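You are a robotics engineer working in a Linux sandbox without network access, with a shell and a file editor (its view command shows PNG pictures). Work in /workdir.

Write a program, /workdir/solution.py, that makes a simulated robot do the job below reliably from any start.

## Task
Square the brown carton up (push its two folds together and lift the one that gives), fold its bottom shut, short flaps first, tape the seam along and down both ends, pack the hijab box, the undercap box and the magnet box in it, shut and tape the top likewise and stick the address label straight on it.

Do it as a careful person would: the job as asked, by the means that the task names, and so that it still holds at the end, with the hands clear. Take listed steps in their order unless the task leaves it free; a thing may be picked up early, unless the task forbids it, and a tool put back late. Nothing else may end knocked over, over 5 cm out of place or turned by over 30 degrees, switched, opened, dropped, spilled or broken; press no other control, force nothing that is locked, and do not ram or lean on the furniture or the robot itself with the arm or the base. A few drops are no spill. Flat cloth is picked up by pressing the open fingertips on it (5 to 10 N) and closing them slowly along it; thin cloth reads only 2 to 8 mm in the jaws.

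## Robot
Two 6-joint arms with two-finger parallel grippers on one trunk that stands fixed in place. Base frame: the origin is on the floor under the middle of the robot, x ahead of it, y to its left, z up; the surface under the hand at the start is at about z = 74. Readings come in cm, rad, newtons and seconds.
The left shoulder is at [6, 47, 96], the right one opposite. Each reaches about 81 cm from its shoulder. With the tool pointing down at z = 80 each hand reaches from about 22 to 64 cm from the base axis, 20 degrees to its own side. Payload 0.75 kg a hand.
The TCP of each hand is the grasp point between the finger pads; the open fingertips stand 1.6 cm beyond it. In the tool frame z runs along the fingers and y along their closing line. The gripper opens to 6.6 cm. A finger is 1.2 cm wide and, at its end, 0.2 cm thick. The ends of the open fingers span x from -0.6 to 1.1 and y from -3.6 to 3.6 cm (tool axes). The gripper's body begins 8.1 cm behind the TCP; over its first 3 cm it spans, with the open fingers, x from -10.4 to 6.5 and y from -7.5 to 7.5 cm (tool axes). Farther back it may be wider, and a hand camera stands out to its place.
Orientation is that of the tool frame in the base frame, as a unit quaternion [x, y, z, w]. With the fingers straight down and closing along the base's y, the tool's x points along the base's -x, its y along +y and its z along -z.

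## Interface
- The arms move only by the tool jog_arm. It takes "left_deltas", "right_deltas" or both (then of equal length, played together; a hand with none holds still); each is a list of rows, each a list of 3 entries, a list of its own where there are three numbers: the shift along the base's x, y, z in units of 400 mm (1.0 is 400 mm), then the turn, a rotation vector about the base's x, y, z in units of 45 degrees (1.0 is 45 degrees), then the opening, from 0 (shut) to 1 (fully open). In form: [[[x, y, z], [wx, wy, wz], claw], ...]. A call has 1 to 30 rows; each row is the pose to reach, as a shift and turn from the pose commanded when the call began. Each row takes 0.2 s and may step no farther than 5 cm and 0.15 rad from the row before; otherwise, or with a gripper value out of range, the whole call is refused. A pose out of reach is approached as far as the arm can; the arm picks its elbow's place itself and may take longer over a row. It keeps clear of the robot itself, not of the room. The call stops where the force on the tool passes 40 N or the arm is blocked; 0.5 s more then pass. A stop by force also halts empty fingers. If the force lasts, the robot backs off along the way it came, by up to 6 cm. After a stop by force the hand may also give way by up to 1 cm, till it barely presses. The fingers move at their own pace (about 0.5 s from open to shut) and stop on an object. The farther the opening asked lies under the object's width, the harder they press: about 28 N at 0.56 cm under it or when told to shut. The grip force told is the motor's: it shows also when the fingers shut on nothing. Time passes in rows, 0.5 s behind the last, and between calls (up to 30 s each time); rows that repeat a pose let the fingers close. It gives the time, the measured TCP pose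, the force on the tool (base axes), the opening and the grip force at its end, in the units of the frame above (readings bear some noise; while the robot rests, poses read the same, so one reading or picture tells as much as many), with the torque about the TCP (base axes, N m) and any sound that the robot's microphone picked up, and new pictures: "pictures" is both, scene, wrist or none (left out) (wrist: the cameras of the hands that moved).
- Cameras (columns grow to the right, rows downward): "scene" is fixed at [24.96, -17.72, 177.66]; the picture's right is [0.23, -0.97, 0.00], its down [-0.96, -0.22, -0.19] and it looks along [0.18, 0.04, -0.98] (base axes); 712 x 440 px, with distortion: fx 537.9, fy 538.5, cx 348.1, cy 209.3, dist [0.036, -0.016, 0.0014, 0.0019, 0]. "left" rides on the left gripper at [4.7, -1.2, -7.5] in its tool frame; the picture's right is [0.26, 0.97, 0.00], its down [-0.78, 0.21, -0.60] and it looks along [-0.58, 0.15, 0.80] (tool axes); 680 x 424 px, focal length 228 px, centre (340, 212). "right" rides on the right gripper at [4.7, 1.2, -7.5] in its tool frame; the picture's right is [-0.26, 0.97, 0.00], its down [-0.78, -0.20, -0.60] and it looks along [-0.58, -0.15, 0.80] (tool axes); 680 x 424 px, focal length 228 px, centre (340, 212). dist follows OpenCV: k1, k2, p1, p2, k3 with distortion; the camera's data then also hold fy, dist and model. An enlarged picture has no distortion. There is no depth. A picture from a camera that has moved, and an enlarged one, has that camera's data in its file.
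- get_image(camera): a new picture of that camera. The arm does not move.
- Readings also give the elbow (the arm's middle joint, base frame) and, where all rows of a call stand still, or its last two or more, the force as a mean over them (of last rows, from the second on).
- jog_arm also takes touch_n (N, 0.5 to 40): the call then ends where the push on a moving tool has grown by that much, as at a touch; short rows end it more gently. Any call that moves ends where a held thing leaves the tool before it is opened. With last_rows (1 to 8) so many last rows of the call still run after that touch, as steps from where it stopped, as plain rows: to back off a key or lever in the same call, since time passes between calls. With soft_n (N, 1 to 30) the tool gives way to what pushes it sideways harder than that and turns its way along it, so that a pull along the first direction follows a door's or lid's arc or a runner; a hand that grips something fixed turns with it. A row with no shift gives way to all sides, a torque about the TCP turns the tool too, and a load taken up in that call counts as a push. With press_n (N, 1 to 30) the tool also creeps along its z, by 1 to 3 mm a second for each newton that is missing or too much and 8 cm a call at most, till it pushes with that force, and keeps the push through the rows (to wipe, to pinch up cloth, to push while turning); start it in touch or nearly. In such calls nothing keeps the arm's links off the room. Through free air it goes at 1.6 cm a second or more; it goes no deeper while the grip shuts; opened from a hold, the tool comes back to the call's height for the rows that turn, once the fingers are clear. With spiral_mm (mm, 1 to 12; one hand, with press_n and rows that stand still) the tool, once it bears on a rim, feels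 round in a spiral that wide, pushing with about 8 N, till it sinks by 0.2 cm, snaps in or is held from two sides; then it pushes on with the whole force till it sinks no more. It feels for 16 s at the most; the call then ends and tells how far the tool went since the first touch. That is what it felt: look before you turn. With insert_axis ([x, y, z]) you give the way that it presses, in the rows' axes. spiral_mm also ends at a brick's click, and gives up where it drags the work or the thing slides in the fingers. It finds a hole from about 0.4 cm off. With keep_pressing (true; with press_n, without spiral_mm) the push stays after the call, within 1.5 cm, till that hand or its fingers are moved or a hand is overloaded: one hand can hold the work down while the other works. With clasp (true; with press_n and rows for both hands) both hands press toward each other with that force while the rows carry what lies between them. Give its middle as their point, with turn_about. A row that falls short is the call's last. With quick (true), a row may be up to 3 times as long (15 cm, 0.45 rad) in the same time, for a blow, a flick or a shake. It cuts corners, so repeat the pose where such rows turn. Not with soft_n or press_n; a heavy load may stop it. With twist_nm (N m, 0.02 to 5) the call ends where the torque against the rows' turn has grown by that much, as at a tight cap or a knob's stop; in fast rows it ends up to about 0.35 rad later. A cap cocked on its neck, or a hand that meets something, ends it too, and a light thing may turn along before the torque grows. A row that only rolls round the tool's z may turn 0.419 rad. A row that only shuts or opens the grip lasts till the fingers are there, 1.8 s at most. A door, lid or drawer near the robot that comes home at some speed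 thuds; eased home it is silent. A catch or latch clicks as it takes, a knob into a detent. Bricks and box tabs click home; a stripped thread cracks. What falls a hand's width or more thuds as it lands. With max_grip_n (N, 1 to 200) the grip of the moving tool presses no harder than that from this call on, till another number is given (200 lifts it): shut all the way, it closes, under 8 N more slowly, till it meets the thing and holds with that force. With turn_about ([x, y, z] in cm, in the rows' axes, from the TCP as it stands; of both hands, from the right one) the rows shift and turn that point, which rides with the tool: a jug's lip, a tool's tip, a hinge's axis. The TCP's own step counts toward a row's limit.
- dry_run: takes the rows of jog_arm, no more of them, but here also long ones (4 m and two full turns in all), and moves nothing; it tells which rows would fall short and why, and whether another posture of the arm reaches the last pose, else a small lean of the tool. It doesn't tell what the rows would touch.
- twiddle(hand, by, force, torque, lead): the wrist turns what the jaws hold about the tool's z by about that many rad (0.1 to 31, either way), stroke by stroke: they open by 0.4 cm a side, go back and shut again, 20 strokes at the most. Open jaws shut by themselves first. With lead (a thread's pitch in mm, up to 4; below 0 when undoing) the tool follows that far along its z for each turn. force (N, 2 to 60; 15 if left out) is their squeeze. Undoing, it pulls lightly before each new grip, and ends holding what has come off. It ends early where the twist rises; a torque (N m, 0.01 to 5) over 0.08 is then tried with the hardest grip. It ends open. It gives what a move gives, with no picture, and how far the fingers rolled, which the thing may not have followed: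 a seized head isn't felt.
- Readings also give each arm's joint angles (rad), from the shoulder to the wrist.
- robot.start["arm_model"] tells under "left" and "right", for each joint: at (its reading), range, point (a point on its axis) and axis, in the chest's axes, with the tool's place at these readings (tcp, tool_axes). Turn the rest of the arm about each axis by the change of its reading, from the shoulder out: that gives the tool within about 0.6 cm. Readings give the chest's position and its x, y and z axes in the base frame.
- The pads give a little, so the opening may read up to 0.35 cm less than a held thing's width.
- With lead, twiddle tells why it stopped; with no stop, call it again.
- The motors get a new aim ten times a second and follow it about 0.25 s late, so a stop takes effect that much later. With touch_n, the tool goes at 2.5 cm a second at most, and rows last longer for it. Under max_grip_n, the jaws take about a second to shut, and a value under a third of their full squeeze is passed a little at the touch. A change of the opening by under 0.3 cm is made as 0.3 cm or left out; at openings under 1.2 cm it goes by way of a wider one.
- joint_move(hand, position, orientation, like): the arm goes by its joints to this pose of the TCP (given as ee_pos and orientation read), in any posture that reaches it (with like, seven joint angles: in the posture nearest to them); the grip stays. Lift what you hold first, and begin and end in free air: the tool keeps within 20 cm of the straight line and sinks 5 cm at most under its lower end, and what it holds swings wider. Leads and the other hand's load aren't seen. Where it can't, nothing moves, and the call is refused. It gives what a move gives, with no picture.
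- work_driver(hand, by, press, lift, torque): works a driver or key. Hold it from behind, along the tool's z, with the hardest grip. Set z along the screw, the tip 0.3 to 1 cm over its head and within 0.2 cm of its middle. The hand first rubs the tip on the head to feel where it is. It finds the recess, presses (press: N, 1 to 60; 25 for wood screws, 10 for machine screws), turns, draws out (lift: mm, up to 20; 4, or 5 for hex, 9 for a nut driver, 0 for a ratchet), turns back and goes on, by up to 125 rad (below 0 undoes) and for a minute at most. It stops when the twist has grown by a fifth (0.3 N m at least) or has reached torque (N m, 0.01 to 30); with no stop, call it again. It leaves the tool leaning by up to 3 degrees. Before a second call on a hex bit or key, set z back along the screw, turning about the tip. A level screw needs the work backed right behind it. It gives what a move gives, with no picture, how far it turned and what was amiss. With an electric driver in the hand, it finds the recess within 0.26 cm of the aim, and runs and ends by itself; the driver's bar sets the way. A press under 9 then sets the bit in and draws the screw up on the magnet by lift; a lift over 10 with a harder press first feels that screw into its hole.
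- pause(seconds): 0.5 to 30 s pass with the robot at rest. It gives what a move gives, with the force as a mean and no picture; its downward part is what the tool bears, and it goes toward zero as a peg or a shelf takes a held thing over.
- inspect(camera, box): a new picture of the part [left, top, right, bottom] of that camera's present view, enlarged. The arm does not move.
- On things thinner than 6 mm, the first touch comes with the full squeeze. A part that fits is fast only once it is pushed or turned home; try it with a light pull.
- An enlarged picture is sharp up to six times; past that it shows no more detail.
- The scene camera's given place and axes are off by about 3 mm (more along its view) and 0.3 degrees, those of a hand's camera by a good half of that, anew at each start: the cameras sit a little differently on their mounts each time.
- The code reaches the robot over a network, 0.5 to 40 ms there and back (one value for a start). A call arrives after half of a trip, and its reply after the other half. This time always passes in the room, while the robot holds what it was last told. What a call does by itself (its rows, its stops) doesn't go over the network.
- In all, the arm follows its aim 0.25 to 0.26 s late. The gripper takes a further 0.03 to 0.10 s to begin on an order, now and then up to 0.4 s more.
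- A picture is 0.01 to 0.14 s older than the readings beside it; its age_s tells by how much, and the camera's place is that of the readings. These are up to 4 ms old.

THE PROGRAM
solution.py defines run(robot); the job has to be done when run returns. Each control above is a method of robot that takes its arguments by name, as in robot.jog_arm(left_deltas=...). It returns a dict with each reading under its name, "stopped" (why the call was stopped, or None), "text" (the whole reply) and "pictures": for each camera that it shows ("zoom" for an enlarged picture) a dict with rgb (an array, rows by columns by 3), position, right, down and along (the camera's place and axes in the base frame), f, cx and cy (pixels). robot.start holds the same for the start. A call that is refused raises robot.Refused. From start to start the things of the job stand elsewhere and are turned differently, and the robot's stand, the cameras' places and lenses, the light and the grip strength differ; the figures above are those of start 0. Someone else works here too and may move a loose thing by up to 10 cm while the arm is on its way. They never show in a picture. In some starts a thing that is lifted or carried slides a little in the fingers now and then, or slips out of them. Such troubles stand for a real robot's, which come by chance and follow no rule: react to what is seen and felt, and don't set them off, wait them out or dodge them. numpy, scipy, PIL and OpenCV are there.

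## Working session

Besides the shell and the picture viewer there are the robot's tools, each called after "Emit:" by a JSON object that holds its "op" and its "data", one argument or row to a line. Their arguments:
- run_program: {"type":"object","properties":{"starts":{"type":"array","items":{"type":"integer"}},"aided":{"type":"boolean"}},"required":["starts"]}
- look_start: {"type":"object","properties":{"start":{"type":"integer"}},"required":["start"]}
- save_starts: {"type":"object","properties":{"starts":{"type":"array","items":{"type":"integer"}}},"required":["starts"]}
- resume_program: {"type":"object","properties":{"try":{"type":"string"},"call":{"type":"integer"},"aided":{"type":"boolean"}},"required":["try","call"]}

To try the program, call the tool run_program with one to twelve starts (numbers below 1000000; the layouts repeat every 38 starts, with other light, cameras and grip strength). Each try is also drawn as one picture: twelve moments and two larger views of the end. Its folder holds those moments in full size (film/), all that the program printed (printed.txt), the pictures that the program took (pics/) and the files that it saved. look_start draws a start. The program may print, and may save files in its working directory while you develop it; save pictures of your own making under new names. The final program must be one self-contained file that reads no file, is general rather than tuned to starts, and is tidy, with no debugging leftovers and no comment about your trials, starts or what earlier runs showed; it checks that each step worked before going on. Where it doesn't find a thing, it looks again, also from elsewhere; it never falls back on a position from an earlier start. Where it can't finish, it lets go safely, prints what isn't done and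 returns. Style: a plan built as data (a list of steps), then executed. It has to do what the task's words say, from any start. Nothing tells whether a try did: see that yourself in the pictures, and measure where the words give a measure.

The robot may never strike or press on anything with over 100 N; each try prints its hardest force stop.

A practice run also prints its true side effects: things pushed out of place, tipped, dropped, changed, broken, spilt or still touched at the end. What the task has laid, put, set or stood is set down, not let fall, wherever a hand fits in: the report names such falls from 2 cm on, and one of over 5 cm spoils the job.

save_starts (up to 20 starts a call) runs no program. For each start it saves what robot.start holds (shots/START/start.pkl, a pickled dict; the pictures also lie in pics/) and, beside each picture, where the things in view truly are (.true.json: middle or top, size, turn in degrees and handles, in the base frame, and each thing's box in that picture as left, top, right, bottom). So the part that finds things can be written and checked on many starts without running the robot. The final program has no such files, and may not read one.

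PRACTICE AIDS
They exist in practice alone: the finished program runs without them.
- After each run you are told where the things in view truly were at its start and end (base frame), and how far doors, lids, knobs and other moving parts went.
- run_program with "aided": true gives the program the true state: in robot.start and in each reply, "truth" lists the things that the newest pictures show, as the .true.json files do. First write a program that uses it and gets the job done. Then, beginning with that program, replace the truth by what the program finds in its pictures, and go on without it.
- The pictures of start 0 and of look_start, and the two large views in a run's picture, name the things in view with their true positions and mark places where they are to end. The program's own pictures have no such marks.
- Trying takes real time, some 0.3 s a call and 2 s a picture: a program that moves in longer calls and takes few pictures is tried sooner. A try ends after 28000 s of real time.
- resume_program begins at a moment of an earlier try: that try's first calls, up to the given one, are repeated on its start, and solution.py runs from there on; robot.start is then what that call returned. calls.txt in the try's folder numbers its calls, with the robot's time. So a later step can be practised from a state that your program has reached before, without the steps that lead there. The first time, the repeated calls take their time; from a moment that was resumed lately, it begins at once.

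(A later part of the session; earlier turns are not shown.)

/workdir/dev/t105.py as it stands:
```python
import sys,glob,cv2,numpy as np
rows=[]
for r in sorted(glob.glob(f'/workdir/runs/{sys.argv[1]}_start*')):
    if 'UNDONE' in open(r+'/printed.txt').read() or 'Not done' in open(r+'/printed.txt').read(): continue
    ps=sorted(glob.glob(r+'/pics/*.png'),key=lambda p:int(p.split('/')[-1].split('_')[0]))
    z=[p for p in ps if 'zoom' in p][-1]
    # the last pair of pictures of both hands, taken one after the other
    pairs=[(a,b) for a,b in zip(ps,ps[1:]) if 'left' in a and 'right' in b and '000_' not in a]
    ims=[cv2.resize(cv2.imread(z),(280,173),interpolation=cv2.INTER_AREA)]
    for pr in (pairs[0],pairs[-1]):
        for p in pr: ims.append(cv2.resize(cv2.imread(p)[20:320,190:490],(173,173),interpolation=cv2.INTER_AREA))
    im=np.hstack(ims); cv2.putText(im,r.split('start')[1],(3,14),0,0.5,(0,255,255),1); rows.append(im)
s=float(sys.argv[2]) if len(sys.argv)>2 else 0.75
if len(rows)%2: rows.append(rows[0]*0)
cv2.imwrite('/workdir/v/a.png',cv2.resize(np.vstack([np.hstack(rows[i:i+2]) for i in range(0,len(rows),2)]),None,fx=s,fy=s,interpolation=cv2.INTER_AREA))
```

Emit:
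{"op": "run_program", "data": {
  "starts": [1000,1001,1002,1003,1004,1005,1006,1007,1008,1009,1010,1011]
}}

```text
start 1000: the program ran to its end; ended at 1469 s after 842 calls; force stops 0; side effects: none; picture: runs/206_start1000/film.png
truly, at the start (base frame, cm): hijab box middle [35.5, 9.5, 75.9], turned 24.0 degrees; brown carton inside top [38.6, -12.2, 81.8], turned -113.0 degrees; undercap box middle [36.9, 24.4, 75.7], turned -94.0 degrees; magnet box middle [55.3, 6.1, 75.3], turned -96.0 degrees; address label middle [50.7, 20.2, 81.5], turned -63.0 degrees; brown carton left bottom flap middle [36.2, -7.4, 74.8], turned to 0.0 degrees (shut 90.0, open 0.0); brown carton front bottom flap middle [34.5, -10.5, 74.2], turned to 0.0 degrees (shut 90.0, open 0.0); brown carton left wall middle [44.0, -10.8, 74.8], turned to 2.0 degrees (shut 90.0, open 0.0); brown carton back bottom flap middle [28.6, -24.3, 75.1], turned to 0.0 degrees (shut 90.0, open 0.0); brown carton back wall middle [36.7, -27.8, 75.1], turned to 178.0 degrees (shut 90.0, open 0.0); brown carton left top flap middle [51.8, -14.1, 74.8], turned to 0.0 degrees (shut 90.0, open 0.0); brown carton front top flap middle [50.8, -17.5, 74.2], turned to 0.0 degrees (shut 90.0, open 0.0); brown carton back top flap middle [44.9, -31.3, 75.1], turned to 0.0 degrees (shut 90.0, open 0.0); label feeder middle [53.0, 21.4, 77.7], turned -63.0 degrees; rung bracket middle [32.5, 35.5, 76.1], turned -94.0 degrees; rung bracket middle [38.3, 35.5, 76.1], turned -90.0 degrees
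truly, at the end (base frame, cm): brown carton middle [42.4, -10.0, 79.2], turned -47.0 degrees; address label middle [39.2, -13.8, 84.5], turned -137.0 degrees; rung bracket middle [32.5, 35.5, 76.1], turned -94.0 degrees; rung bracket middle [38.3, 35.5, 76.1], turned -90.0 degrees; rung bracket middle [44.1, 35.5, 76.1], turned -86.0 degrees; red tape gun middle [45.3, -49.2, 76.9], turned 3.0 degrees; rung middle [46.5, 40.7, 75.9], turned 0.0 degrees; rung middle [46.5, 45.5, 75.9], turned 0.0 degrees; rung bracket middle [49.9, 35.5, 76.1], turned -94.0 degrees; rung rest middle [46.5, 45.5, 75.0], turned -90.0 degrees; rung middle [46.5, 50.3, 75.9], turned 0.0 degrees; brown carton right top flap middle [41.9, -20.9, 83.7], turned to 93.0 degrees (shut 90.0, open 0.0); brown carton back top flap middle [34.4, -18.3, 84.3], turned to 90.0 degrees (shut 90.0, open 0.0); brown carton back wall middle [31.6, -20.9, 79.2], turned to 92.5 degrees (shut 90.0, open 0.0); label feeder middle [53.0, 21.4, 77.7], turned -63.0 degrees; rung bracket middle [55.7, 35.5, 76.1], turned -90.0 degrees
truly, parts that move: brown carton left bottom flap turns from 90 (shut) to 0 (open) degrees: 0 at the start, 0 to 153 on the way, 89.7 at the end; brown carton front bottom flap turns from 90 (shut) to 0 (open) degrees: 0 at the start, -1.4 to 90.4 on the way, 90 at the end; brown carton left wall turns from 90 (shut) to 0 (open) degrees: 2 at the start, 2 to 135 on the way, 87.5 at the end; brown carton back bottom flap turns from 90 (shut) to 0 (open) degrees: 0 at the start, -1.5 to 90.5 on the way, 90 at the end; brown carton back wall turns from 90 (shut) to 0 (open) degrees: 178 at the start, 45 to 178 on the way, 92.5 at the end; brown carton left top flap turns from 90 (shut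) to 0 (open) degrees: 0 at the start, 0 to 152.3 on the way, 92 at the end; brown carton front top flap turns from 90 (shut) to 0 (open) degrees: 0 at the start, -69.8 to 90.4 on the way, 90.1 at the end; brown carton back top flap turns from 90 (shut) to 0 (open) degrees: 0 at the start, -73 to 90.4 on the way, 90 at the end
Trying to move the boxes out of the way: the hijab box is no longer where it was.
Trying to tape the bottom: the tape does not cover the seam and both ends.
All done.

start 1001: the program ran to its end; ended at 1280 s after 699 calls; force stops 0; side effects: none; picture: runs/206_start1001/film.png
truly, at the start (base frame, cm): brown carton middle [39.4, -13.2, 74.2], turned -82.0 degrees; hijab box middle [45.4, 9.2, 75.9], turned 178.0 degrees; brown carton inside top [35.0, -13.9, 81.8], turned -82.0 degrees; undercap box middle [38.2, 19.3, 75.7], turned -1.0 degrees; magnet box middle [32.9, 6.3, 75.3], turned 95.0 degrees; address label middle [52.8, 24.0, 81.5], turned -79.0 degrees; brown carton left bottom flap middle [30.5, -11.0, 74.8], turned to 0.0 degrees (shut 90.0, open 0.0); brown carton front bottom flap middle [30.6, -14.5, 74.2], turned to 0.0 degrees (shut 90.0, open 0.0); brown carton left wall middle [38.9, -9.8, 74.8], turned to 2.0 degrees (shut 90.0, open 0.0); brown carton back bottom flap middle [32.8, -29.4, 75.1], turned to 0.0 degrees (shut 90.0, open 0.0); brown carton left top flap middle [47.3, -8.5, 74.8], turned to 0.0 degrees (shut 90.0, open 0.0); brown carton back wall middle [41.6, -28.1, 75.1], turned to 178.0 degrees (shut 90.0, open 0.0); brown carton front top flap middle [48.2, -11.9, 74.2], turned to 0.0 degrees (shut 90.0, open 0.0); rung bracket middle [32.5, 35.5, 76.1], turned -94.0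 degrees; rung bracket middle [38.3, 35.5, 76.1], turned -90.0 degrees; label feeder middle [55.3, 24.5, 77.7], turned -79.0 degrees
truly, at the end (base frame, cm): brown carton middle [42.2, -10.0, 79.2], turned -46.0 degrees; address label middle [39.3, -13.9, 84.6], turned -135.0 degrees; brown carton back top flap middle [34.2, -18.4, 84.3], turned to 89.8 degrees (shut 90.0, open 0.0); brown carton back wall middle [31.5, -21.1, 79.2], turned to 92.2 degrees (shut 90.0, open 0.0); brown carton left top flap middle [31.8, -10.1, 83.7], turned to 93.8 degrees (shut 90.0, open 0.0); rung bracket middle [32.5, 35.5, 76.1], turned -94.0 degrees; brown carton right top flap middle [41.8, -21.0, 83.8], turned to 91.9 degrees (shut 90.0, open 0.0); brown carton front top flap middle [39.4, -12.7, 84.3], turned to 89.4 degrees (shut 90.0, open 0.0); rung bracket middle [38.3, 35.5, 76.1], turned -90.0 degrees; brown carton left wall middle [29.1, -7.5, 79.2], turned to 87.8 degrees (shut 90.0, open 0.0); rung bracket middle [44.1, 35.5, 76.1], turned -86.0 degrees; rung middle [46.5, 40.7, 75.9], turned 0.0 degrees; brown carton right wall middle [44.6, -23.6, 79.2], turned to 87.8 degrees (shut 90.0, open 0.0); rung middle [46.5, 45.5, 75.9], turned 0.0 degrees; rung bracket middle [49.9, 35.5, 76.1], turned -94.0 degrees; rung rest middle [46.5, 45.5, 75.0], turned -90.0 degrees
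truly, parts that move: brown carton left bottom flap turns from 90 (shut) to 0 (open) degrees: 0 at the start, 0 to 154 on the way, 89.7 at the end; brown carton front bottom flap turns from 90 (shut) to 0 (open) degrees: 0 at the start, -1.5 to 90.5 on the way, 90 at the end; brown carton left wall turns from 90 (shut) to 0 (open) degrees: 2 at the start, 2 to 135 on the way, 87.8 at the end; brown carton back bottom flap turns from 90 (shut) to 0 (open) degrees: 0 at the start, -1.4 to 90.6 on the way, 90 at the end; brown carton left top flap turns from 90 (shut) to 0 (open) degrees: 0 at the start, 0 to 155.2 on the way, 93.8 at the end; brown carton back wall turns from 90 (shut) to 0 (open) degrees: 178 at the start, 45 to 178 on the way, 92.2 at the end; brown carton front top flap turns from 90 (shut) to 0 (open) degrees: 0 at the start, -73.1 to 90.2 on the way, 89.4 at the end; brown carton back top flap turns from 90 (shut) to 0 (open) degrees: 0 at the start, -73.8 to 90.4 on the way, 89.8 at the end
All done.

start 1002: the program ran to its end; ended at 1284 s after 719 calls; force stops 0; side effects: none; picture: runs/206_start1002/film.png
truly, at the start (base frame, cm): brown carton middle [50.1, -20.2, 74.2], turned -71.0 degrees; hijab box middle [41.6, 0.1, 75.9], turned 173.0 degrees; brown carton inside top [45.9, -21.7, 81.8], turned -71.0 degrees; undercap box middle [29.5, 17.3, 75.7], turned 100.0 degrees; magnet box middle [41.4, 16.2, 75.3], turned 84.0 degrees; address label middle [60.0, 1.2, 81.5], turned -82.0 degrees; brown carton left bottom flap middle [41.0, -19.7, 74.8], turned to 0.0 degrees (shut 90.0, open 0.0); brown carton front bottom flap middle [41.8, -23.2, 74.2], turned to 0.0 degrees (shut 90.0, open 0.0);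 rung bracket middle [32.5, 25.5, 76.1], turned -94.0 degrees; brown carton left wall middle [49.0, -16.9, 74.8], turned to 2.0 degrees (shut 90.0, open 0.0); rung bracket middle [38.3, 25.5, 76.1], turned -90.0 degrees; rung bracket middle [44.1, 25.5, 76.1], turned -86.0 degrees; brown carton back bottom flap middle [46.8, -37.3, 75.1], turned to 0.0 degrees (shut 90.0, open 0.0); brown carton left top flap middle [57.0, -14.1, 74.8], turned to 0.0 degrees (shut 90.0, open 0.0); rung bracket middle [49.9, 25.5, 76.1], turned -94.0 degrees; brown carton front top flap middle [58.5, -17.3, 74.2], turned to 0.0 degrees (shut 90.0, open 0.0)
truly, at the end (base frame, cm): brown carton middle [42.0, -9.9, 79.2], turned -46.0 degrees; address label middle [39.7, -13.5, 84.5], turned -135.0 degrees; rung bracket middle [32.5, 25.5, 76.1], turned -94.0 degrees; rung bracket middle [38.3, 25.5, 76.1], turned -90.0 degrees; rung middle [46.5, 35.5, 75.9], turned 0.0 degrees; rung middle [46.5, 40.3, 75.9], turned 0.0 degrees; rung middle [46.5, 30.7, 75.9], turned 0.0 degrees; rung bracket middle [44.1, 25.5, 76.1], turned -86.0 degrees; rung rest middle [46.5, 35.5, 75.0], turned -90.0 degrees; red tape gun middle [51.9, -57.4, 76.9], turned 28.0 degrees; rung bracket middle [49.9, 25.5, 76.1], turned -94.0 degrees; brown carton right top flap middle [41.7, -20.9, 83.8], turned to 91.7 degrees (shut 90.0, open 0.0); brown carton back top flap middle [34.1, -18.4, 84.3], turned to 90.1 degrees (shut 90.0, open 0.0); brown carton back wall middle [31.3, -21.0, 79.2], turned to 92.5 degrees (shut 90.0, open 0.0); brown carton right wall middle [44.4, -23.6, 79.2], turned to 87.5 degrees (shut 90.0, open 0.0); rung bracket middle [55.7, 25.5, 76.1], turned -90.0 degrees
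truly, parts that move: brown carton left bottom flap turns from 90 (shut) to 0 (open) degrees: 0 at the start, 0 to 154.6 on the way, 89.7 at the end; brown carton front bottom flap turns from 90 (shut) to 0 (open) degrees: 0 at the start, -1.4 to 90.5 on the way, 90 at the end; brown carton left wall turns from 90 (shut) to 0 (open) degrees: 2 at the start, 2 to 135 on the way, 87.5 at the end; brown carton back bottom flap turns from 90 (shut) to 0 (open) degrees: 0 at the start, -1.3 to 90.5 on the way, 90 at the end; brown carton left top flap turns from 90 (shut) to 0 (open) degrees: 0 at the start, 0 to 151.2 on the way, 91.5 at the end; brown carton front top flap turns from 90 (shut) to 0 (open) degrees: 0 at the start, -72.7 to 90.4 on the way, 90.1 at the end; brown carton back wall turns from 90 (shut) to 0 (open) degrees: 178 at the start, 45 to 178 on the way, 92.5 at the end; brown carton back top flap turns from 90 (shut) to 0 (open) degrees: 0 at the start, -71.1 to 90.4 on the way, 90.1 at the end
All done.

start 1003: the program ran to its end; ended at 1024 s after 520 calls; force stops 0; side effects: none; picture: runs/206_start1003/film.png
truly, at the start (base frame, cm): hijab box middle [44.4, 4.9, 75.9], turned 1.0 degrees; brown carton inside top [44.5, -10.5, 81.8], turned -90.0 degrees; undercap box middle [62.8, 6.3, 75.7], turned 147.0 degrees; magnet box middle [48.5, 26.1, 75.3], turned -59.0 degrees; address label middle [61.0, 19.0, 81.5], turned -90.0 degrees; brown carton back bottom flap middle [40.1, -25.5, 75.1], turned to 0.0 degrees (shut 90.0, open 0.0); brown carton front bottom flap middle [40.1, -10.5, 74.2], turned to 0.0 degrees (shut 90.0, open 0.0); brown carton left bottom flap middle [40.5, -7.0, 74.8], turned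 to 0.0 degrees (shut 90.0, open 0.0); rung bracket middle [37.5, 35.5, 76.1], turned -94.0 degrees; brown carton back wall middle [49.0, -25.5, 75.1], turned to 178.0 degrees (shut 90.0, open 0.0); rung bracket middle [43.3, 35.5, 76.1], turned -90.0 degrees; brown carton left wall middle [49.0, -7.0, 74.8], turned to 2.0 degrees (shut 90.0, open 0.0); rung bracket middle [49.1, 35.5, 76.1], turned -86.0 degrees; brown carton back top flap middle [57.9, -25.5, 75.1], turned to 0.0 degrees (shut 90.0, open 0.0); label feeder middle [63.6, 19.0, 77.7], turned -90.0 degrees; brown carton left top flap middle [57.5, -7.0, 74.8], turned to 0.0 degrees (shut 90.0, open 0.0)
truly, at the end (base frame, cm): brown carton middle [41.6, 0.8, 79.2], turned -45.0 degrees; hijab box middle [39.1, 14.7, 75.9], turned -91.0 degrees; brown carton inside top [36.2, -4.6, 74.8], turned -45.0 degrees; undercap box middle [49.2, 17.0, 75.7], turned -179.0 degrees; magnet box middle [50.9, 27.0, 75.3], turned -164.0 degrees; address label middle [61.0, 19.0, 81.5], turned -90.0 degrees; brown carton back top flap middle [29.4, -12.2, 87.2], turned to -39.7 degrees (shut 90.0, open 0.0); rung bracket middle [37.5, 35.5, 76.1], turned -94.0 degrees; brown carton right top flap middle [44.2, -12.8, 87.7], turned to 0.0 degrees (shut 90.0, open 0.0); brown carton back wall middle [31.1, -10.5, 79.2], turned to 92.5 degrees (shut 90.0, open 0.0); rung bracket middle [43.3, 35.5, 76.1], turned -90.0 degrees; brown carton left top flap middle [28.5, 3.1, 87.7], turned to -0.0 degrees (shut 90.0, open 0.0); rung bracket middle [49.1, 35.5, 76.1], turned -86.0 degrees; rung middle [51.5, 40.7, 75.9], turned 0.0 degrees; brown carton right wall middle [44.2, -12.8, 79.2], turned to 87.5 degrees (shut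 90.0, open 0.0); rung middle [51.5, 45.5, 75.9], turned 0.0 degrees
truly, parts that move: brown carton back bottom flap turns from 90 (shut) to 0 (open) degrees: 0 at the start, -1.5 to 90.4 on the way, 90 at the end; brown carton front bottom flap turns from 90 (shut) to 0 (open) degrees: 0 at the start, -1.5 to 90.4 on the way, 90.2 at the end; brown carton left bottom flap turns from 90 (shut) to 0 (open) degrees: 0 at the start, 0 to 153.2 on the way, 89.9 at the end; brown carton back wall turns from 90 (shut) to 0 (open) degrees: 178 at the start, 45 to 178 on the way, 92.5 at the end; brown carton left wall turns from 90 (shut) to 0 (open) degrees: 2 at the start, 2 to 135 on the way, 87.5 at the end; brown carton back top flap turns from 90 (shut) to 0 (open) degrees: 0 at the start, -69.7 to 2.1 on the way, -39.7 at the end; brown carton left top flap turns from 90 (shut) to 0 (open) degrees: 0 at the start, 0 to 0 on the way, -0 at the end; brown carton front top flap turns from 90 (shut) to 0 (open) degrees: 0 at the start, -71.1 to 4 on the way, -40.4 at the end
Trying to pack the hijab box: the hijab box is no longer where it was.
Trying to pack the hijab box: a box is out of reach.
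Trying to pack the hijab box: a box is out of reach.
Trying to pack the hijab box: a box is out of reach.
Not done: pack the hijab box; pack the undercap box; pack the magnet box; fold the short top flaps; fold the long top flaps; tape the top; see that the tape gun is back; stick the label on; see that the label is straight.

start 1004: the program ran to its end; ended at 1309 s after 724 calls; force stops 0; side effects: none; picture: runs/206_start1004/film.png
truly, at the start (base frame, cm): brown carton middle [44.2, -25.1, 74.2], turned -90.0 degrees; hijab box middle [41.6, -7.5, 75.9], turned 8.0 degrees; brown carton inside top [39.7, -25.1, 81.8], turned -90.0 degrees; undercap box middle [36.0, 6.8, 75.7], turned -3.0 degrees; magnet box middle [42.9, 17.3, 75.3], turned 164.0 degrees; address label middle [56.0, 9.0, 81.5], turned -90.0 degrees; rung bracket middle [32.5, 25.5, 76.1], turned -94.0 degrees; rung bracket middle [38.3, 25.5, 76.1], turned -90.0 degrees; rung bracket middle [44.1, 25.5, 76.1], turned -86.0 degrees; brown carton left bottom flap middle [35.7, -21.6, 74.8], turned to 0.0 degrees (shut 90.0, open 0.0); brown carton front bottom flap middle [35.3, -25.1, 74.2], turned to 0.0 degrees (shut 90.0, open 0.0); brown carton left wall middle [44.2, -21.5, 74.8], turned to 2.0 degrees (shut 90.0, open 0.0); label feeder middle [58.6, 9.0, 77.7], turned -90.0 degrees; rung bracket middle [49.9, 25.5, 76.1], turned -94.0 degrees; brown carton back bottom flap middle [35.4, -40.1, 75.1], turned to 0.0 degrees (shut 90.0, open 0.0); rung middle [46.5, 30.7, 75.9], turned 0.0 degrees
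truly, at the end (base frame, cm): brown carton middle [42.4, -9.9, 79.2], turned -46.0 degrees; address label middle [38.5, -14.2, 84.5], turned -136.0 degrees; brown carton back top flap middle [34.4, -18.2, 84.3], turned to 90.0 degrees (shut 90.0, open 0.0); brown carton back wall middle [31.6, -20.9, 79.2], turned to 91.8 degrees (shut 90.0, open 0.0); brown carton left top flap middle [32.0, -10.0, 83.9], turned to 89.8 degrees (shut 90.0, open 0.0); brown carton right top flap middle [42.0, -20.8, 83.8], turned to 92.2 degrees (shut 90.0, open 0.0); brown carton front top flap middle [39.6, -12.5, 84.3], turned to 90.1 degrees (shut 90.0, open 0.0); rung bracket middle [32.5, 25.5, 76.1], turned -94.0 degrees; rung bracket middle [38.3, 25.5, 76.1], turned -90.0 degrees; brown carton left wall middle [29.2, -7.3, 79.2], turned to 88.2 degrees (shut 90.0, open 0.0); rung middle [46.5, 35.5, 75.9], turned 0.0 degrees; rung middle [46.5, 40.3, 75.9], turned 0.0 degrees; rung middle [46.5, 30.7, 75.9], turned 0.0 degrees; rung bracket middle [44.1, 25.5, 76.1], turned -86.0 degrees; brown carton right wall middle [44.7, -23.4, 79.2], turned to 88.2 degrees (shut 90.0, open 0.0); rung rest middle [46.5, 35.5, 75.0], turned -90.0 degrees
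truly, parts that move: brown carton left bottom flap turns from 90 (shut) to 0 (open) degrees: 0 at the start, 0 to 151.5 on the way, 89.7 at the end; brown carton front bottom flap turns from 90 (shut) to 0 (open) degrees: 0 at the start, -1.5 to 90.4 on the way, 90 at the end; brown carton left wall turns from 90 (shut) to 0 (open) degrees: 2 at the start, 2 to 135.1 on the way, 88.2 at the end; brown carton back bottom flap turns from 90 (shut) to 0 (open) degrees: 0 at the start, -1.5 to 90.3 on the way, 90 at the end; brown carton back wall turns from 90 (shut) to 0 (open) degrees: 178 at the start, 45 to 178 on the way, 91.8 at the end; brown carton left top flap turns from 90 (shut) to 0 (open) degrees: 0 at the start, 0 to 153.2 on the way, 89.8 at the end; brown carton front top flap turns from 90 (shut) to 0 (open) degrees: 0 at the start, -70.1 to 90.3 on the way, 90.1 at the end; brown carton back top flap turns from 90 (shut) to 0 (open) degrees: 0 at the start, -73.9 to 90.4 on the way, 90 at the end
All done.

start 1005: the program ran to its end; ended at 1231 s after 668 calls; force stops 0; side effects: none; picture: runs/206_start1005/film.png
truly, at the start (base frame, cm): brown carton middle [38.5, -8.0, 74.2], turned -91.0 degrees; hijab box middle [35.2, 7.8, 75.9], turned 177.0 degrees; brown carton inside top [34.0, -7.9, 81.8], turned -91.0 degrees; undercap box middle [33.3, 17.3, 75.7], turned 1.0 degrees; magnet box middle [55.8, 26.2, 75.3], turned 68.0 degrees; address label middle [53.6, 12.3, 81.5], turned -80.0 degrees; rung bracket middle [38.3, 35.5, 76.1], turned -90.0 degrees; rung bracket middle [32.5, 35.5, 76.1], turned -94.0 degrees; rung bracket middle [44.1, 35.5, 76.1], turned -86.0 degrees; label feeder middle [56.1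, 12.8, 77.7], turned -80.0 degrees; rung bracket middle [49.9, 35.5, 76.1], turned -94.0 degrees; rung middle [46.5, 40.7, 75.9], turned 0.0 degrees; brown carton left bottom flap middle [30.0, -4.4, 74.8], turned to 0.0 degrees (shut 90.0, open 0.0); brown carton front bottom flap middle [29.6, -7.9, 74.2], turned to 0.0 degrees (shut 90.0, open 0.0); rung bracket middle [55.7, 35.5, 76.1], turned -90.0 degrees; brown carton left wall middle [38.5, -4.5, 74.8], turned to 2.0 degrees (shut 90.0, open 0.0)
truly, at the end (base frame, cm): brown carton middle [42.3, -10.2, 79.2], turned -46.0 degrees; address label middle [39.0, -14.1, 84.5], turned -135.0 degrees; rung bracket middle [38.3, 35.5, 76.1], turned -90.0 degrees; brown carton back top flap middle [34.4, -18.6, 84.3], turned to 90.0 degrees (shut 90.0, open 0.0); brown carton right top flap middle [42.0, -21.1, 83.8], turned to 92.0 degrees (shut 90.0, open 0.0); rung bracket middle [44.1, 35.5, 76.1], turned -86.0 degrees; rung middle [46.5, 40.7, 75.9], turned 0.0 degrees; brown carton back wall middle [31.7, -21.2, 79.2], turned to 92.4 degrees (shut 90.0, open 0.0); rung rest middle [46.5, 45.5, 75.0], turned -90.0 degrees; brown carton right wall middle [44.7, -23.8, 79.2], turned to 87.6 degrees (shut 90.0, open 0.0); rung bracket middle [49.9, 35.5, 76.1], turned -94.0 degrees; red tape gun middle [48.9, -49.5, 76.9], turned 25.0 degrees; brown carton front top flap middle [39.6, -12.8, 84.3], turned to 90.1 degrees (shut 90.0, open 0.0); brown carton left top flap middle [32.0, -10.3, 83.7], turned to 92.9 degrees (shut 90.0, open 0.0); rung bracket middle [55.7, 35.5, 76.1], turned -90.0 degrees; rung bracket middle [61.5, 35.5, 76.1], turned -86.0 degrees
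truly, parts that move: brown carton left bottom flap turns from 90 (shut) to 0 (open) degrees: 0 at the start, 0 to 156.3 on the way, 91.1 at the end; brown carton front bottom flap turns from 90 (shut) to 0 (open) degrees: 0 at the start, -1.5 to 90.5 on the way, 90 at the end; brown carton left wall turns from 90 (shut) to 0 (open) degrees: 2 at the start, 2 to 135 on the way, 87.6 at the end; brown carton back bottom flap turns from 90 (shut) to 0 (open) degrees: 0 at the start, -1.4 to 90.4 on the way, 90 at the end; brown carton back wall turns from 90 (shut) to 0 (open) degrees: 178 at the start, 45 to 178 on the way, 92.4 at the end; brown carton back top flap turns from 90 (shut) to 0 (open) degrees: 0 at the start, -69.7 to 90.4 on the way, 90 at the end; brown carton left top flap turns from 90 (shut) to 0 (open) degrees: 0 at the start, 0 to 153.8 on the way, 92.9 at the end; brown carton front top flap turns from 90 (shut) to 0 (open) degrees: 0 at the start, -82.3 to 90.4 on the way, 90.1 at the end
All done.

start 1006: the program ran to its end; ended at 1337 s after 726 calls; force stops 0; side effects: none; picture: runs/206_start1006/film.png
truly, at the start (base frame, cm): hijab box middle [42.1, 5.9, 75.9], turned -5.0 degrees; brown carton inside top [41.0, -10.2, 81.8], turned -105.0 degrees; undercap box middle [40.2, 18.4, 75.7], turned -147.0 degrees; magnet box middle [40.0, 29.8, 75.3], turned -60.0 degrees; address label middle [60.8, 11.4, 81.5], turned -65.0 degrees; brown carton left bottom flap middle [38.0, -5.8, 74.8], turned to 0.0 degrees (shut 90.0, open 0.0); brown carton front bottom flap middle [36.7, -9.1, 74.2], turned to 0.0 degrees (shut 90.0, open 0.0); brown carton left wall middle [46.2, -7.9, 74.8], turned to 2.0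 degrees (shut 90.0, open 0.0); brown carton back bottom flap middle [32.9, -23.6, 75.1], turned to 0.0 degrees (shut 90.0, open 0.0); brown carton back wall middle [41.5, -25.8, 75.1], turned to 178.0 degrees (shut 90.0, open 0.0); brown carton left top flap middle [54.4, -10.1, 74.8], turned to 0.0 degrees (shut 90.0, open 0.0); brown carton front top flap middle [53.9, -13.5, 74.2], turned to 0.0 degrees (shut 90.0, open 0.0); brown carton back top flap middle [50.1, -28.1, 75.1], turned to 0.0 degrees (shut 90.0, open 0.0); rung bracket middle [37.5, 40.5, 76.1], turned -94.0 degrees; label feeder middle [63.2, 12.5, 77.7], turned -65.0 degrees; rung bracket middle [43.3, 40.5, 76.1], turned -90.0 degrees
truly, at the end (base frame, cm): brown carton middle [42.4, -10.0, 79.2], turned -46.0 degrees; address label middle [39.0, -14.0, 84.5], turned -134.0 degrees; brown carton back top flap middle [34.5, -18.3, 84.3], turned to 90.0 degrees (shut 90.0, open 0.0); brown carton back wall middle [31.7, -21.0, 79.2], turned to 92.4 degrees (shut 90.0, open 0.0); brown carton left top flap middle [32.1, -10.0, 83.8], turned to 92.1 degrees (shut 90.0, open 0.0); brown carton right top flap middle [42.0, -20.9, 83.6], turned to 94.3 degrees (shut 90.0, open 0.0); rung bracket middle [37.5, 40.5, 76.1], turned -94.0 degrees; brown carton front top flap middle [39.6, -12.6, 84.3], turned to 90.1 degrees (shut 90.0, open 0.0); brown carton left wall middle [29.3, -7.4, 79.2], turned to 87.6 degrees (shut 90.0, open 0.0); rung bracket middle [43.3, 40.5, 76.1], turned -90.0 degrees; brown carton right wall middle [44.8, -23.6, 79.2], turned to 87.6 degrees (shut 90.0, open 0.0); rung bracket middle [49.1, 40.5, 76.1], turned -86.0 degrees; brown carton right bottom flap middle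 [42.0, -20.9, 74.7], turned to 91.3 degrees (shut 90.0, open 0.0); rung middle [51.5, 45.7, 75.9], turned 0.0 degrees; brown carton front bottom flap middle [39.6, -12.6, 74.2], turned to 90.0 degrees (shut 90.0, open 0.0); rung bracket middle [54.9, 40.5, 76.1], turned -94.0 degrees
truly, parts that move: brown carton left bottom flap turns from 90 (shut) to 0 (open) degrees: 0 at the start, 0 to 150.9 on the way, 89.7 at the end; brown carton front bottom flap turns from 90 (shut) to 0 (open) degrees: 0 at the start, -1.5 to 90.4 on the way, 90 at the end; brown carton left wall turns from 90 (shut) to 0 (open) degrees: 2 at the start, 2 to 135 on the way, 87.6 at the end; brown carton back bottom flap turns from 90 (shut) to 0 (open) degrees: 0 at the start, -1.5 to 90.5 on the way, 90 at the end; brown carton back wall turns from 90 (shut) to 0 (open) degrees: 178 at the start, 45 to 178 on the way, 92.4 at the end; brown carton left top flap turns from 90 (shut) to 0 (open) degrees: 0 at the start, 0 to 152.5 on the way, 92.1 at the end; brown carton front top flap turns from 90 (shut) to 0 (open) degrees: 0 at the start, -71.4 to 90.4 on the way, 90.1 at the end; brown carton back top flap turns from 90 (shut) to 0 (open) degrees: 0 at the start, -77.6 to 90.4 on the way, 90 at the end
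Trying to move the boxes out of the way: the hijab box is no longer where it was.
All done.

start 1007: the program ran to its end; ended at 1207 s after 669 calls; force stops 0; side effects: none; picture: runs/206_start1007/film.png
truly, at the start (base frame, cm): brown carton middle [36.8, -12.2, 74.2], turned -87.0 degrees; hijab box middle [38.4, 8.1, 75.9], turned 11.0 degrees; brown carton inside top [32.3, -12.4, 81.8], turned -87.0 degrees; undercap box middle [34.2, 20.6, 75.7], turned -162.0 degrees; magnet box middle [45.8, 20.0, 75.3], turned -59.0 degrees; address label middle [56.5, 14.9, 81.5], turned -87.0 degrees; brown carton left bottom flap middle [28.1, -9.1, 74.8], turned to 0.0 degrees (shut 90.0, open 0.0); brown carton left wall middle [36.6, -8.7, 74.8], turned to 2.0 degrees (shut 90.0, open 0.0); brown carton front bottom flap middle [27.9, -12.7, 74.2], turned to 0.0 degrees (shut 90.0, open 0.0); brown carton left top flap middle [45.1, -8.3, 74.8], turned to 0.0 degrees (shut 90.0, open 0.0); brown carton front top flap middle [45.6, -11.8, 74.2], turned to 0.0 degrees (shut 90.0, open 0.0); brown carton back wall middle [37.5, -27.2, 75.1], turned to 178.0 degrees (shut 90.0, open 0.0); brown carton back bottom flap middle [28.6, -27.6, 75.1], turned to 0.0 degrees (shut 90.0, open 0.0); brown carton back top flap middle [46.4, -26.7, 75.1], turned to 0.0 degrees (shut 90.0, open 0.0); rung bracket middle [32.5, 35.5, 76.1], turned -94.0 degrees; rung bracket middle [38.3, 35.5, 76.1], turned -90.0 degrees
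truly, at the end (base frame, cm): brown carton middle [42.4, -10.2, 79.3], turned -46.0 degrees; address label middle [39.5, -13.5, 84.5], turned -136.0 degrees; rung bracket middle [32.5, 35.5, 76.1], turned -94.0 degrees; rung bracket middle [38.3, 35.5, 76.1], turned -90.0 degrees; rung bracket middle [44.1, 35.5, 76.1], turned -86.0 degrees; rung middle [46.5, 40.7, 75.9], turned 0.0 degrees; rung middle [46.5, 45.5, 75.9], turned 0.0 degrees; rung middle [46.5, 50.3, 75.9], turned 0.0 degrees; rung rest middle [46.5, 45.5, 75.0], turned -90.0 degrees; red tape gun middle [49.1, -48.5, 76.9], turned 7.0 degrees; rung bracket middle [49.9, 35.5, 76.1], turned -94.0 degrees; brown carton right top flap middle [42.2, -21.2, 83.8], turned to 91.5 degrees (shut 90.0, open 0.0); brown carton back top flap middle [34.6, -18.7, 84.3], turned to 90.0 degrees (shut 90.0, open 0.0); rung bracket middle [55.7, 35.5, 76.1], turned -90.0 degrees; brown carton back wall middle [31.8, -21.3, 79.2], turned to 92.4 degrees (shut 90.0, open 0.0); brown carton right wall middle [44.9, -23.8, 79.2], turned to 87.6 degrees (shut 90.0, open 0.0)
truly, parts that move: brown carton left bottom flap turns from 90 (shut) to 0 (open) degrees: 0 at the start, 0 to 152.8 on the way, 89.7 at the end; brown carton left wall turns from 90 (shut) to 0 (open) degrees: 2 at the start, 2 to 135 on the way, 87.6 at the end; brown carton front bottom flap turns from 90 (shut) to 0 (open) degrees: 0 at the start, -1.5 to 90.4 on the way, 90 at the end; brown carton left top flap turns from 90 (shut) to 0 (open) degrees: 0 at the start, 0 to 151.2 on the way, 91.2 at the end; brown carton front top flap turns from 90 (shut) to 0 (open) degrees: 0 at the start, -74.6 to 90.4 on the way, 90.1 at the end;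 brown carton back wall turns from 90 (shut) to 0 (open) degrees: 178 at the start, 45 to 178 on the way, 92.4 at the end; brown carton back bottom flap turns from 90 (shut) to 0 (open) degrees: 0 at the start, -1.5 to 90.3 on the way, 90 at the end; brown carton back top flap turns from 90 (shut) to 0 (open) degrees: 0 at the start, -69.3 to 90.4 on the way, 90 at the end
All done.

start 1008: the program ran to its end; ended at 1319 s after 727 calls; force stops 0; side effects: none; picture: runs/206_start1008/film.png
truly, at the start (base frame, cm): hijab box middle [37.5, 8.0, 75.9], turned 2.0 degrees; brown carton inside top [43.9, -12.8, 81.8], turned -94.0 degrees; undercap box middle [49.8, 5.1, 75.7], turned -98.0 degrees; magnet box middle [37.3, 27.8, 75.3], turned 108.0 degrees; address label middle [56.0, 19.0, 81.5], turned -90.0 degrees; brown carton back bottom flap middle [38.5, -27.4, 75.1], turned to 0.0 degrees (shut 90.0, open 0.0); brown carton front bottom flap middle [39.5, -12.5, 74.2], turned to 0.0 degrees (shut 90.0, open 0.0); brown carton left bottom flap middle [40.1, -9.0, 74.8], turned to 0.0 degrees (shut 90.0, open 0.0); brown carton back wall middle [47.4, -28.0, 75.1], turned to 178.0 degrees (shut 90.0, open 0.0); brown carton left wall middle [48.6, -9.6, 74.8], turned to 2.0 degrees (shut 90.0, open 0.0); rung bracket middle [32.5, 35.5, 76.1], turned -94.0 degrees; brown carton back top flap middle [56.2, -28.6, 75.1], turned to 0.0 degrees (shut 90.0, open 0.0); rung bracket middle [38.3, 35.5, 76.1], turned -90.0 degrees; brown carton front top flap middle [57.2, -13.7, 74.2], turned to 0.0 degrees (shut 90.0, open 0.0); brown carton left top flap middle [57.1, -10.1, 74.8], turned to 0.0 degrees (shut 90.0, open 0.0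); rung bracket middle [44.1, 35.5, 76.1], turned -86.0 degrees
truly, at the end (base frame, cm): brown carton middle [41.9, -10.0, 79.2], turned -47.0 degrees; address label middle [38.7, -13.7, 84.5], turned -137.0 degrees; rung bracket middle [32.5, 35.5, 76.1], turned -94.0 degrees; rung bracket middle [38.3, 35.5, 76.1], turned -90.0 degrees; rung bracket middle [44.1, 35.5, 76.1], turned -86.0 degrees; rung middle [46.5, 40.7, 75.9], turned 0.0 degrees; red tape gun middle [49.2, -51.8, 76.9], turned 18.0 degrees; rung middle [46.5, 45.5, 75.9], turned 0.0 degrees; rung bracket middle [49.9, 35.5, 76.1], turned -94.0 degrees; rung rest middle [46.5, 45.5, 75.0], turned -90.0 degrees; rung middle [46.5, 50.3, 75.9], turned 0.0 degrees; brown carton right top flap middle [41.4, -21.0, 83.6], turned to 94.3 degrees (shut 90.0, open 0.0); brown carton back top flap middle [33.9, -18.3, 84.3], turned to 90.2 degrees (shut 90.0, open 0.0); brown carton back wall middle [31.1, -20.9, 79.2], turned to 92.4 degrees (shut 90.0, open 0.0); rung bracket middle [55.7, 35.5, 76.1], turned -90.0 degrees; brown carton right wall middle [44.1, -23.7, 79.2], turned to 87.6 degrees (shut 90.0, open 0.0)
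truly, parts that move: brown carton back bottom flap turns from 90 (shut) to 0 (open) degrees: 0 at the start, -1.5 to 90.5 on the way, 90 at the end; brown carton front bottom flap turns from 90 (shut) to 0 (open) degrees: 0 at the start, -1.5 to 90.4 on the way, 90 at the end; brown carton left bottom flap turns from 90 (shut) to 0 (open) degrees: 0 at the start, 0 to 153.2 on the way, 89.7 at the end; brown carton back wall turns from 90 (shut) to 0 (open) degrees: 178 at the start, 45 to 178 on the way, 92.4 at the end; brown carton left wall turns from 90 (shut) to 0 (open) degrees: 2 at the start, 2 to 135 on the way, 87.6 at the end; brown carton back top flap turns from 90 (shut) to 0 (open) degrees: 0 at the start, -67.4 to 90.4 on the way, 90.2 at the end; brown carton front top flap turns from 90 (shut) to 0 (open) degrees: 0 at the start, -83.5 to 90.4 on the way, 90.1 at the end; brown carton left top flap turns from 90 (shut) to 0 (open) degrees: 0 at the start, 0 to 150.1 on the way, 90.8 at the end
Trying to tape the bottom: the arm stopped (stopped in row 5 (right hand): the held thing left the tool; the commanded pose is now the measured one).
All done.

start 1009: the program ran to its end; ended at 1185 s after 674 calls; force stops 0; side effects: none; picture: runs/206_start1009/film.png
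truly, at the start (base frame, cm): hijab box middle [48.9, 6.4, 75.9], turned -7.0 degrees; brown carton inside top [43.9, -11.1, 81.8], turned -87.0 degrees; undercap box middle [31.3, 23.5, 75.7], turned -89.0 degrees; magnet box middle [44.5, 25.6, 75.3], turned -117.0 degrees; address label middle [57.5, 21.8, 81.5], turned -73.0 degrees; brown carton left bottom flap middle [39.7, -7.8, 74.8], turned to 0.0 degrees (shut 90.0, open 0.0); brown carton front bottom flap middle [39.5, -11.3, 74.2], turned to 0.0 degrees (shut 90.0, open 0.0); brown carton back bottom flap middle [40.4, -26.3, 75.1], turned to 0.0 degrees (shut 90.0, open 0.0); brown carton left wall middle [48.2, -7.3, 74.8], turned to 2.0 degrees (shut 90.0, open 0.0); rung bracket middle [32.5, 35.5, 76.1], turned -94.0 degrees; brown carton back wall middle [49.3, -25.8, 75.1], turned to 178.0 degrees (shut 90.0, open 0.0); rung bracket middle [38.3, 35.5, 76.1], turned -90.0 degrees; label feeder middle [60.0, 22.6, 77.7], turned -73.0 degrees; brown carton left top flap middle [56.6, -6.8, 74.8], turned to 0.0 degrees (shut 90.0, open 0.0); brown carton front top flap middle [57.2, -10.3, 74.2], turned to 0.0 degrees (shut 90.0, open 0.0); rung bracket middle [49.9, 35.5, 76.1], turned -94.0 degrees
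truly, at the end (base frame, cm): brown carton middle [42.0, -10.3, 79.2], turned -47.0 degrees; address label middle [38.8, -13.9, 84.5], turned -139.0 degrees; rung bracket middle [32.5, 35.5, 76.1], turned -94.0 degrees; rung bracket middle [38.3, 35.5, 76.1], turned -90.0 degrees; rung bracket middle [44.1, 35.5, 76.1], turned -86.0 degrees; red tape gun middle [45.9, -44.7, 76.9], turned 16.0 degrees; rung middle [46.5, 40.7, 75.9], turned 0.0 degrees; rung middle [46.5, 45.5, 75.9], turned 0.0 degrees; rung bracket middle [49.9, 35.5, 76.1], turned -94.0 degrees; rung rest middle [46.5, 45.5, 75.0], turned -90.0 degrees; rung middle [46.5, 50.3, 75.9], turned 0.0 degrees; brown carton right top flap middle [41.5, -21.2, 83.8], turned to 91.0 degrees (shut 90.0, open 0.0); brown carton back top flap middle [33.9, -18.5, 84.3], turned to 90.2 degrees (shut 90.0, open 0.0); brown carton back wall middle [31.1, -21.1, 79.2], turned to 92.5 degrees (shut 90.0, open 0.0); brown carton right wall middle [44.1, -23.9, 79.2], turned to 87.5 degrees (shut 90.0, open 0.0); rung bracket middle [55.7, 35.5, 76.1], turned -90.0 degrees
truly, parts that move: brown carton left bottom flap turns from 90 (shut) to 0 (open) degrees: 0 at the start, 0 to 151.9 on the way, 89.7 at the end; brown carton front bottom flap turns from 90 (shut) to 0 (open) degrees: 0 at the start, -1.5 to 90.4 on the way, 90 at the end; brown carton back bottom flap turns from 90 (shut) to 0 (open) degrees: 0 at the start, -1.5 to 90.4 on the way, 90 at the end; brown carton left wall turns from 90 (shut) to 0 (open) degrees: 2 at the start, 2 to 135 on the way, 87.5 at the end; brown carton back wall turns from 90 (shut) to 0 (open) degrees: 178 at the start, 45 to 178 on the way, 92.5 at the end; brown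 carton left top flap turns from 90 (shut) to 0 (open) degrees: 0 at the start, 0 to 151.2 on the way, 91.4 at the end; brown carton front top flap turns from 90 (shut) to 0 (open) degrees: 0 at the start, -82.4 to 90.4 on the way, 90.1 at the end; brown carton back top flap turns from 90 (shut) to 0 (open) degrees: 0 at the start, -62.7 to 90.4 on the way, 90.2 at the end
All done.

start 1010: the program ran to its end; ended at 1259 s after 710 calls; force stops 0; side effects: none; picture: runs/206_start1010/film.png
truly, at the start (base frame, cm): brown carton middle [38.6, -7.2, 74.2], turned -85.0 degrees; hijab box middle [48.9, 30.0, 75.9], turned -92.0 degrees; brown carton inside top [34.2, -7.5, 81.8], turned -85.0 degrees; undercap box middle [47.6, 11.6, 75.7], turned 17.0 degrees; magnet box middle [34.1, 22.8, 75.3], turned -104.0 degrees; address label middle [60.0, 24.3, 81.5], turned -60.0 degrees; rung bracket middle [44.1, 40.5, 76.1], turned -86.0 degrees; rung bracket middle [38.3, 40.5, 76.1], turned -90.0 degrees; rung bracket middle [49.9, 40.5, 76.1], turned -94.0 degrees; brown carton left bottom flap middle [29.9, -4.4, 74.8], turned to 0.0 degrees (shut 90.0, open 0.0); brown carton front bottom flap middle [29.8, -7.9, 74.2], turned to 0.0 degrees (shut 90.0, open 0.0); brown carton left wall middle [38.4, -3.7, 74.8], turned to 2.0 degrees (shut 90.0, open 0.0); rung bracket middle [32.5, 40.5, 76.1], turned -94.0 degrees; label feeder middle [62.2, 25.6, 77.7], turned -60.0 degrees; rung bracket middle [55.7, 40.5, 76.1], turned -90.0 degrees; rung middle [46.5, 45.7, 75.9], turned 0.0 degrees
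truly, at the end (base frame, cm): brown carton middle [42.1, -10.0, 79.2], turned -46.0 degrees; address label middle [38.8, -13.3, 84.5], turned -137.0 degrees; rung bracket middle [38.3, 40.5, 76.1], turned -90.0 degrees; brown carton back top flap middle [34.3, -18.5, 84.3], turned to 90.1 degrees (shut 90.0, open 0.0); brown carton right top flap middle [41.8, -21.0, 83.8], turned to 92.4 degrees (shut 90.0, open 0.0); brown carton back wall middle [31.5, -21.2, 79.2], turned to 92.5 degrees (shut 90.0, open 0.0); rung bracket middle [44.1, 40.5, 76.1], turned -86.0 degrees; brown carton right wall middle [44.6, -23.6, 79.2], turned to 87.5 degrees (shut 90.0, open 0.0); rung middle [46.5, 45.7, 75.9], turned 0.0 degrees; rung bracket middle [49.9, 40.5, 76.1], turned -94.0 degrees; brown carton front top flap middle [39.3, -12.7, 84.3], turned to 90.1 degrees (shut 90.0, open 0.0); rung middle [46.5, 50.5, 75.9], turned 0.0 degrees; rung rest middle [46.5, 50.5, 75.0], turned -90.0 degrees; brown carton left top flap middle [31.8, -10.2, 83.9], turned to 89.8 degrees (shut 90.0, open 0.0); rung middle [46.5, 55.3, 75.9], turned 0.0 degrees; rung bracket middle [55.7, 40.5, 76.1], turned -90.0 degrees
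truly, parts that move: brown carton left bottom flap turns from 90 (shut) to 0 (open) degrees: 0 at the start, 0 to 152.6 on the way, 89.7 at the end; brown carton front bottom flap turns from 90 (shut) to 0 (open) degrees: 0 at the start, -1.5 to 90.4 on the way, 90 at the end; brown carton left wall turns from 90 (shut) to 0 (open) degrees: 2 at the start, 2 to 135 on the way, 87.5 at the end; brown carton back bottom flap turns from 90 (shut) to 0 (open) degrees: 0 at the start, -1.5 to 90.4 on the way, 90 at the end; brown carton back wall turns from 90 (shut) to 0 (open) degrees: 178 at the start, 45 to 178 on the way, 92.5 at the end; brown carton back top flap turns from 90 (shut) to 0 (open) degrees: 0 at the start, -76 to 90.4 on the way, 90.1 at the end; brown carton left top flap turns from 90 (shut) to 0 (open) degrees: 0 at the start, 0 to 149.2 on the way, 89.8 at the end; brown carton front top flap turns from 90 (shut) to 0 (open) degrees: 0 at the start, -71.5 to 90.3 on the way, 90.1 at the end
Trying to pack the magnet box: the magnet box is no longer where it was.
All done.

start 1011: the program ran to its end; ended at 1385 s after 782 calls; force stops 1, the hardest at 40 N; side effects: none; picture: runs/206_start1011/film.png
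truly, at the start (base frame, cm): brown carton middle [44.6, -18.8, 74.2], turned -74.0 degrees; hijab box middle [36.2, 4.6, 75.9], turned 0.0 degrees; brown carton inside top [40.4, -20.1, 81.8], turned -74.0 degrees; undercap box middle [31.3, 21.0, 75.7], turned -99.0 degrees; magnet box middle [40.8, 14.7, 75.3], turned -166.0 degrees; address label middle [63.5, 9.8, 81.5], turned -90.0 degrees; brown carton back wall middle [48.9, -33.2, 75.1], turned to 178.0 degrees (shut 90.0, open 0.0); brown carton back bottom flap middle [40.4, -35.7, 75.1], turned to 0.0 degrees (shut 90.0, open 0.0); brown carton back top flap middle [57.4, -30.7, 75.1], turned to 0.0 degrees (shut 90.0, open 0.0); rung bracket middle [38.3, 30.5, 76.1], turned -90.0 degrees; rung bracket middle [44.1, 30.5, 76.1], turned -86.0 degrees; rung bracket middle [32.5, 30.5, 76.1], turned -94.0 degrees; rung bracket middle [49.9, 30.5, 76.1], turned -94.0 degrees; brown carton front bottom flap middle [36.1, -21.3, 74.2], turned to 0.0 degrees (shut 90.0, open 0.0); brown carton left wall middle [43.6, -15.5, 74.8], turned to 2.0 degrees (shut 90.0, open 0.0); brown carton front top flap middle [53.2, -16.3, 74.2], turned to 0.0 degrees (shut 90.0, open 0.0)
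truly, at the end (base frame, cm): brown carton middle [43.0, -10.4, 79.3], turned -45.0 degrees; address label middle [39.3, -13.7, 84.5], turned -136.0 degrees; brown carton back top flap middle [35.3, -19.0, 84.3], turned to 89.9 degrees (shut 90.0, open 0.0); brown carton back wall middle [32.6, -21.7, 79.2], turned to 92.4 degrees (shut 90.0, open 0.0); brown carton left top flap middle [32.6, -10.8, 83.9], turned to 90.0 degrees (shut 90.0, open 0.0); rung bracket middle [32.5, 30.5, 76.1], turned -94.0 degrees; brown carton right top flap middle [42.9, -21.3, 83.8], turned to 91.3 degrees (shut 90.0, open 0.0); brown carton front top flap middle [40.3, -13.1, 84.3], turned to 90.1 degrees (shut 90.0, open 0.0); rung bracket middle [38.3, 30.5, 76.1], turned -90.0 degrees; brown carton left wall middle [29.8, -8.2, 79.2], turned to 87.6 degrees (shut 90.0, open 0.0); rung bracket middle [44.1, 30.5, 76.1], turned -86.0 degrees; rung middle [46.5, 35.7, 75.9], turned 0.0 degrees; rung middle [46.5, 40.5, 75.9], turned 0.0 degrees; rung middle [46.5, 45.3, 75.9], turned 0.0 degrees; brown carton right wall middle [45.8, -23.9, 79.2], turned to 87.6 degrees (shut 90.0, open 0.0); rung rest middle [46.5, 40.5, 75.0], turned -90.0 degrees
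truly, parts that move: brown carton back wall turns from 90 (shut) to 0 (open) degrees: 178 at the start, 45 to 178 on the way, 92.4 at the end; brown carton back bottom flap turns from 90 (shut) to 0 (open) degrees: 0 at the start, -1.5 to 90.4 on the way, 90 at the end; brown carton back top flap turns from 90 (shut) to 0 (open) degrees: 0 at the start, -72.2 to 90.4 on the way, 89.9 at the end; brown carton front bottom flap turns from 90 (shut) to 0 (open) degrees: 0 at the start, -1.5 to 90.3 on the way, 90 at the end; brown carton left wall turns from 90 (shut) to 0 (open) degrees: 2 at the start, 2 to 135 on the way, 87.6 at the end; brown carton front top flap turns from 90 (shut) to 0 (open) degrees: 0 at the start, -69.9 to 90.3 on the way, 90.1 at the end; brown carton left bottom flap turns from 90 (shut) to 0 (open) degrees: 0 at the start, 0 to 154.2 on the way, 89.7 at the end; brown carton left top flap turns from 90 (shut) to 0 (open) degrees: 0 at the start, 0 to 148.8 on the way, 90 at the end
Trying to spread the long top flaps: the arm stopped (stopped in row 3 (left hand): the force on the tool passed its limit at 40 N (the readings are from after the stop); the commanded pose is now the measured one).
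All done.
```

```bash
cd /workdir; python dev/t105.py 206 0.8; ls runs/206_start1003/pics | grep png | tail -32 | tr '\n' ' '
```

```text
507_left.png 510_scene.png 511_zoom.png 512_zoom.png 514_scene.png 517_right.png 520_right.png 521_zoom.png 523_scene.png 524_zoom.png 525_scene.png 526_zoom.png 527_scene.png 528_zoom.png 529_zoom.png 531_scene.png 532_zoom.png 534_scene.png 535_zoom.png 537_scene.png 538_zoom.png 539_scene.png 540_zoom.png 541_zoom.png 543_scene.png 544_zoom.png 545_scene.png 546_zoom.png 548_scene.png 549_zoom.png 550_scene.png 551_zoom.png 
```

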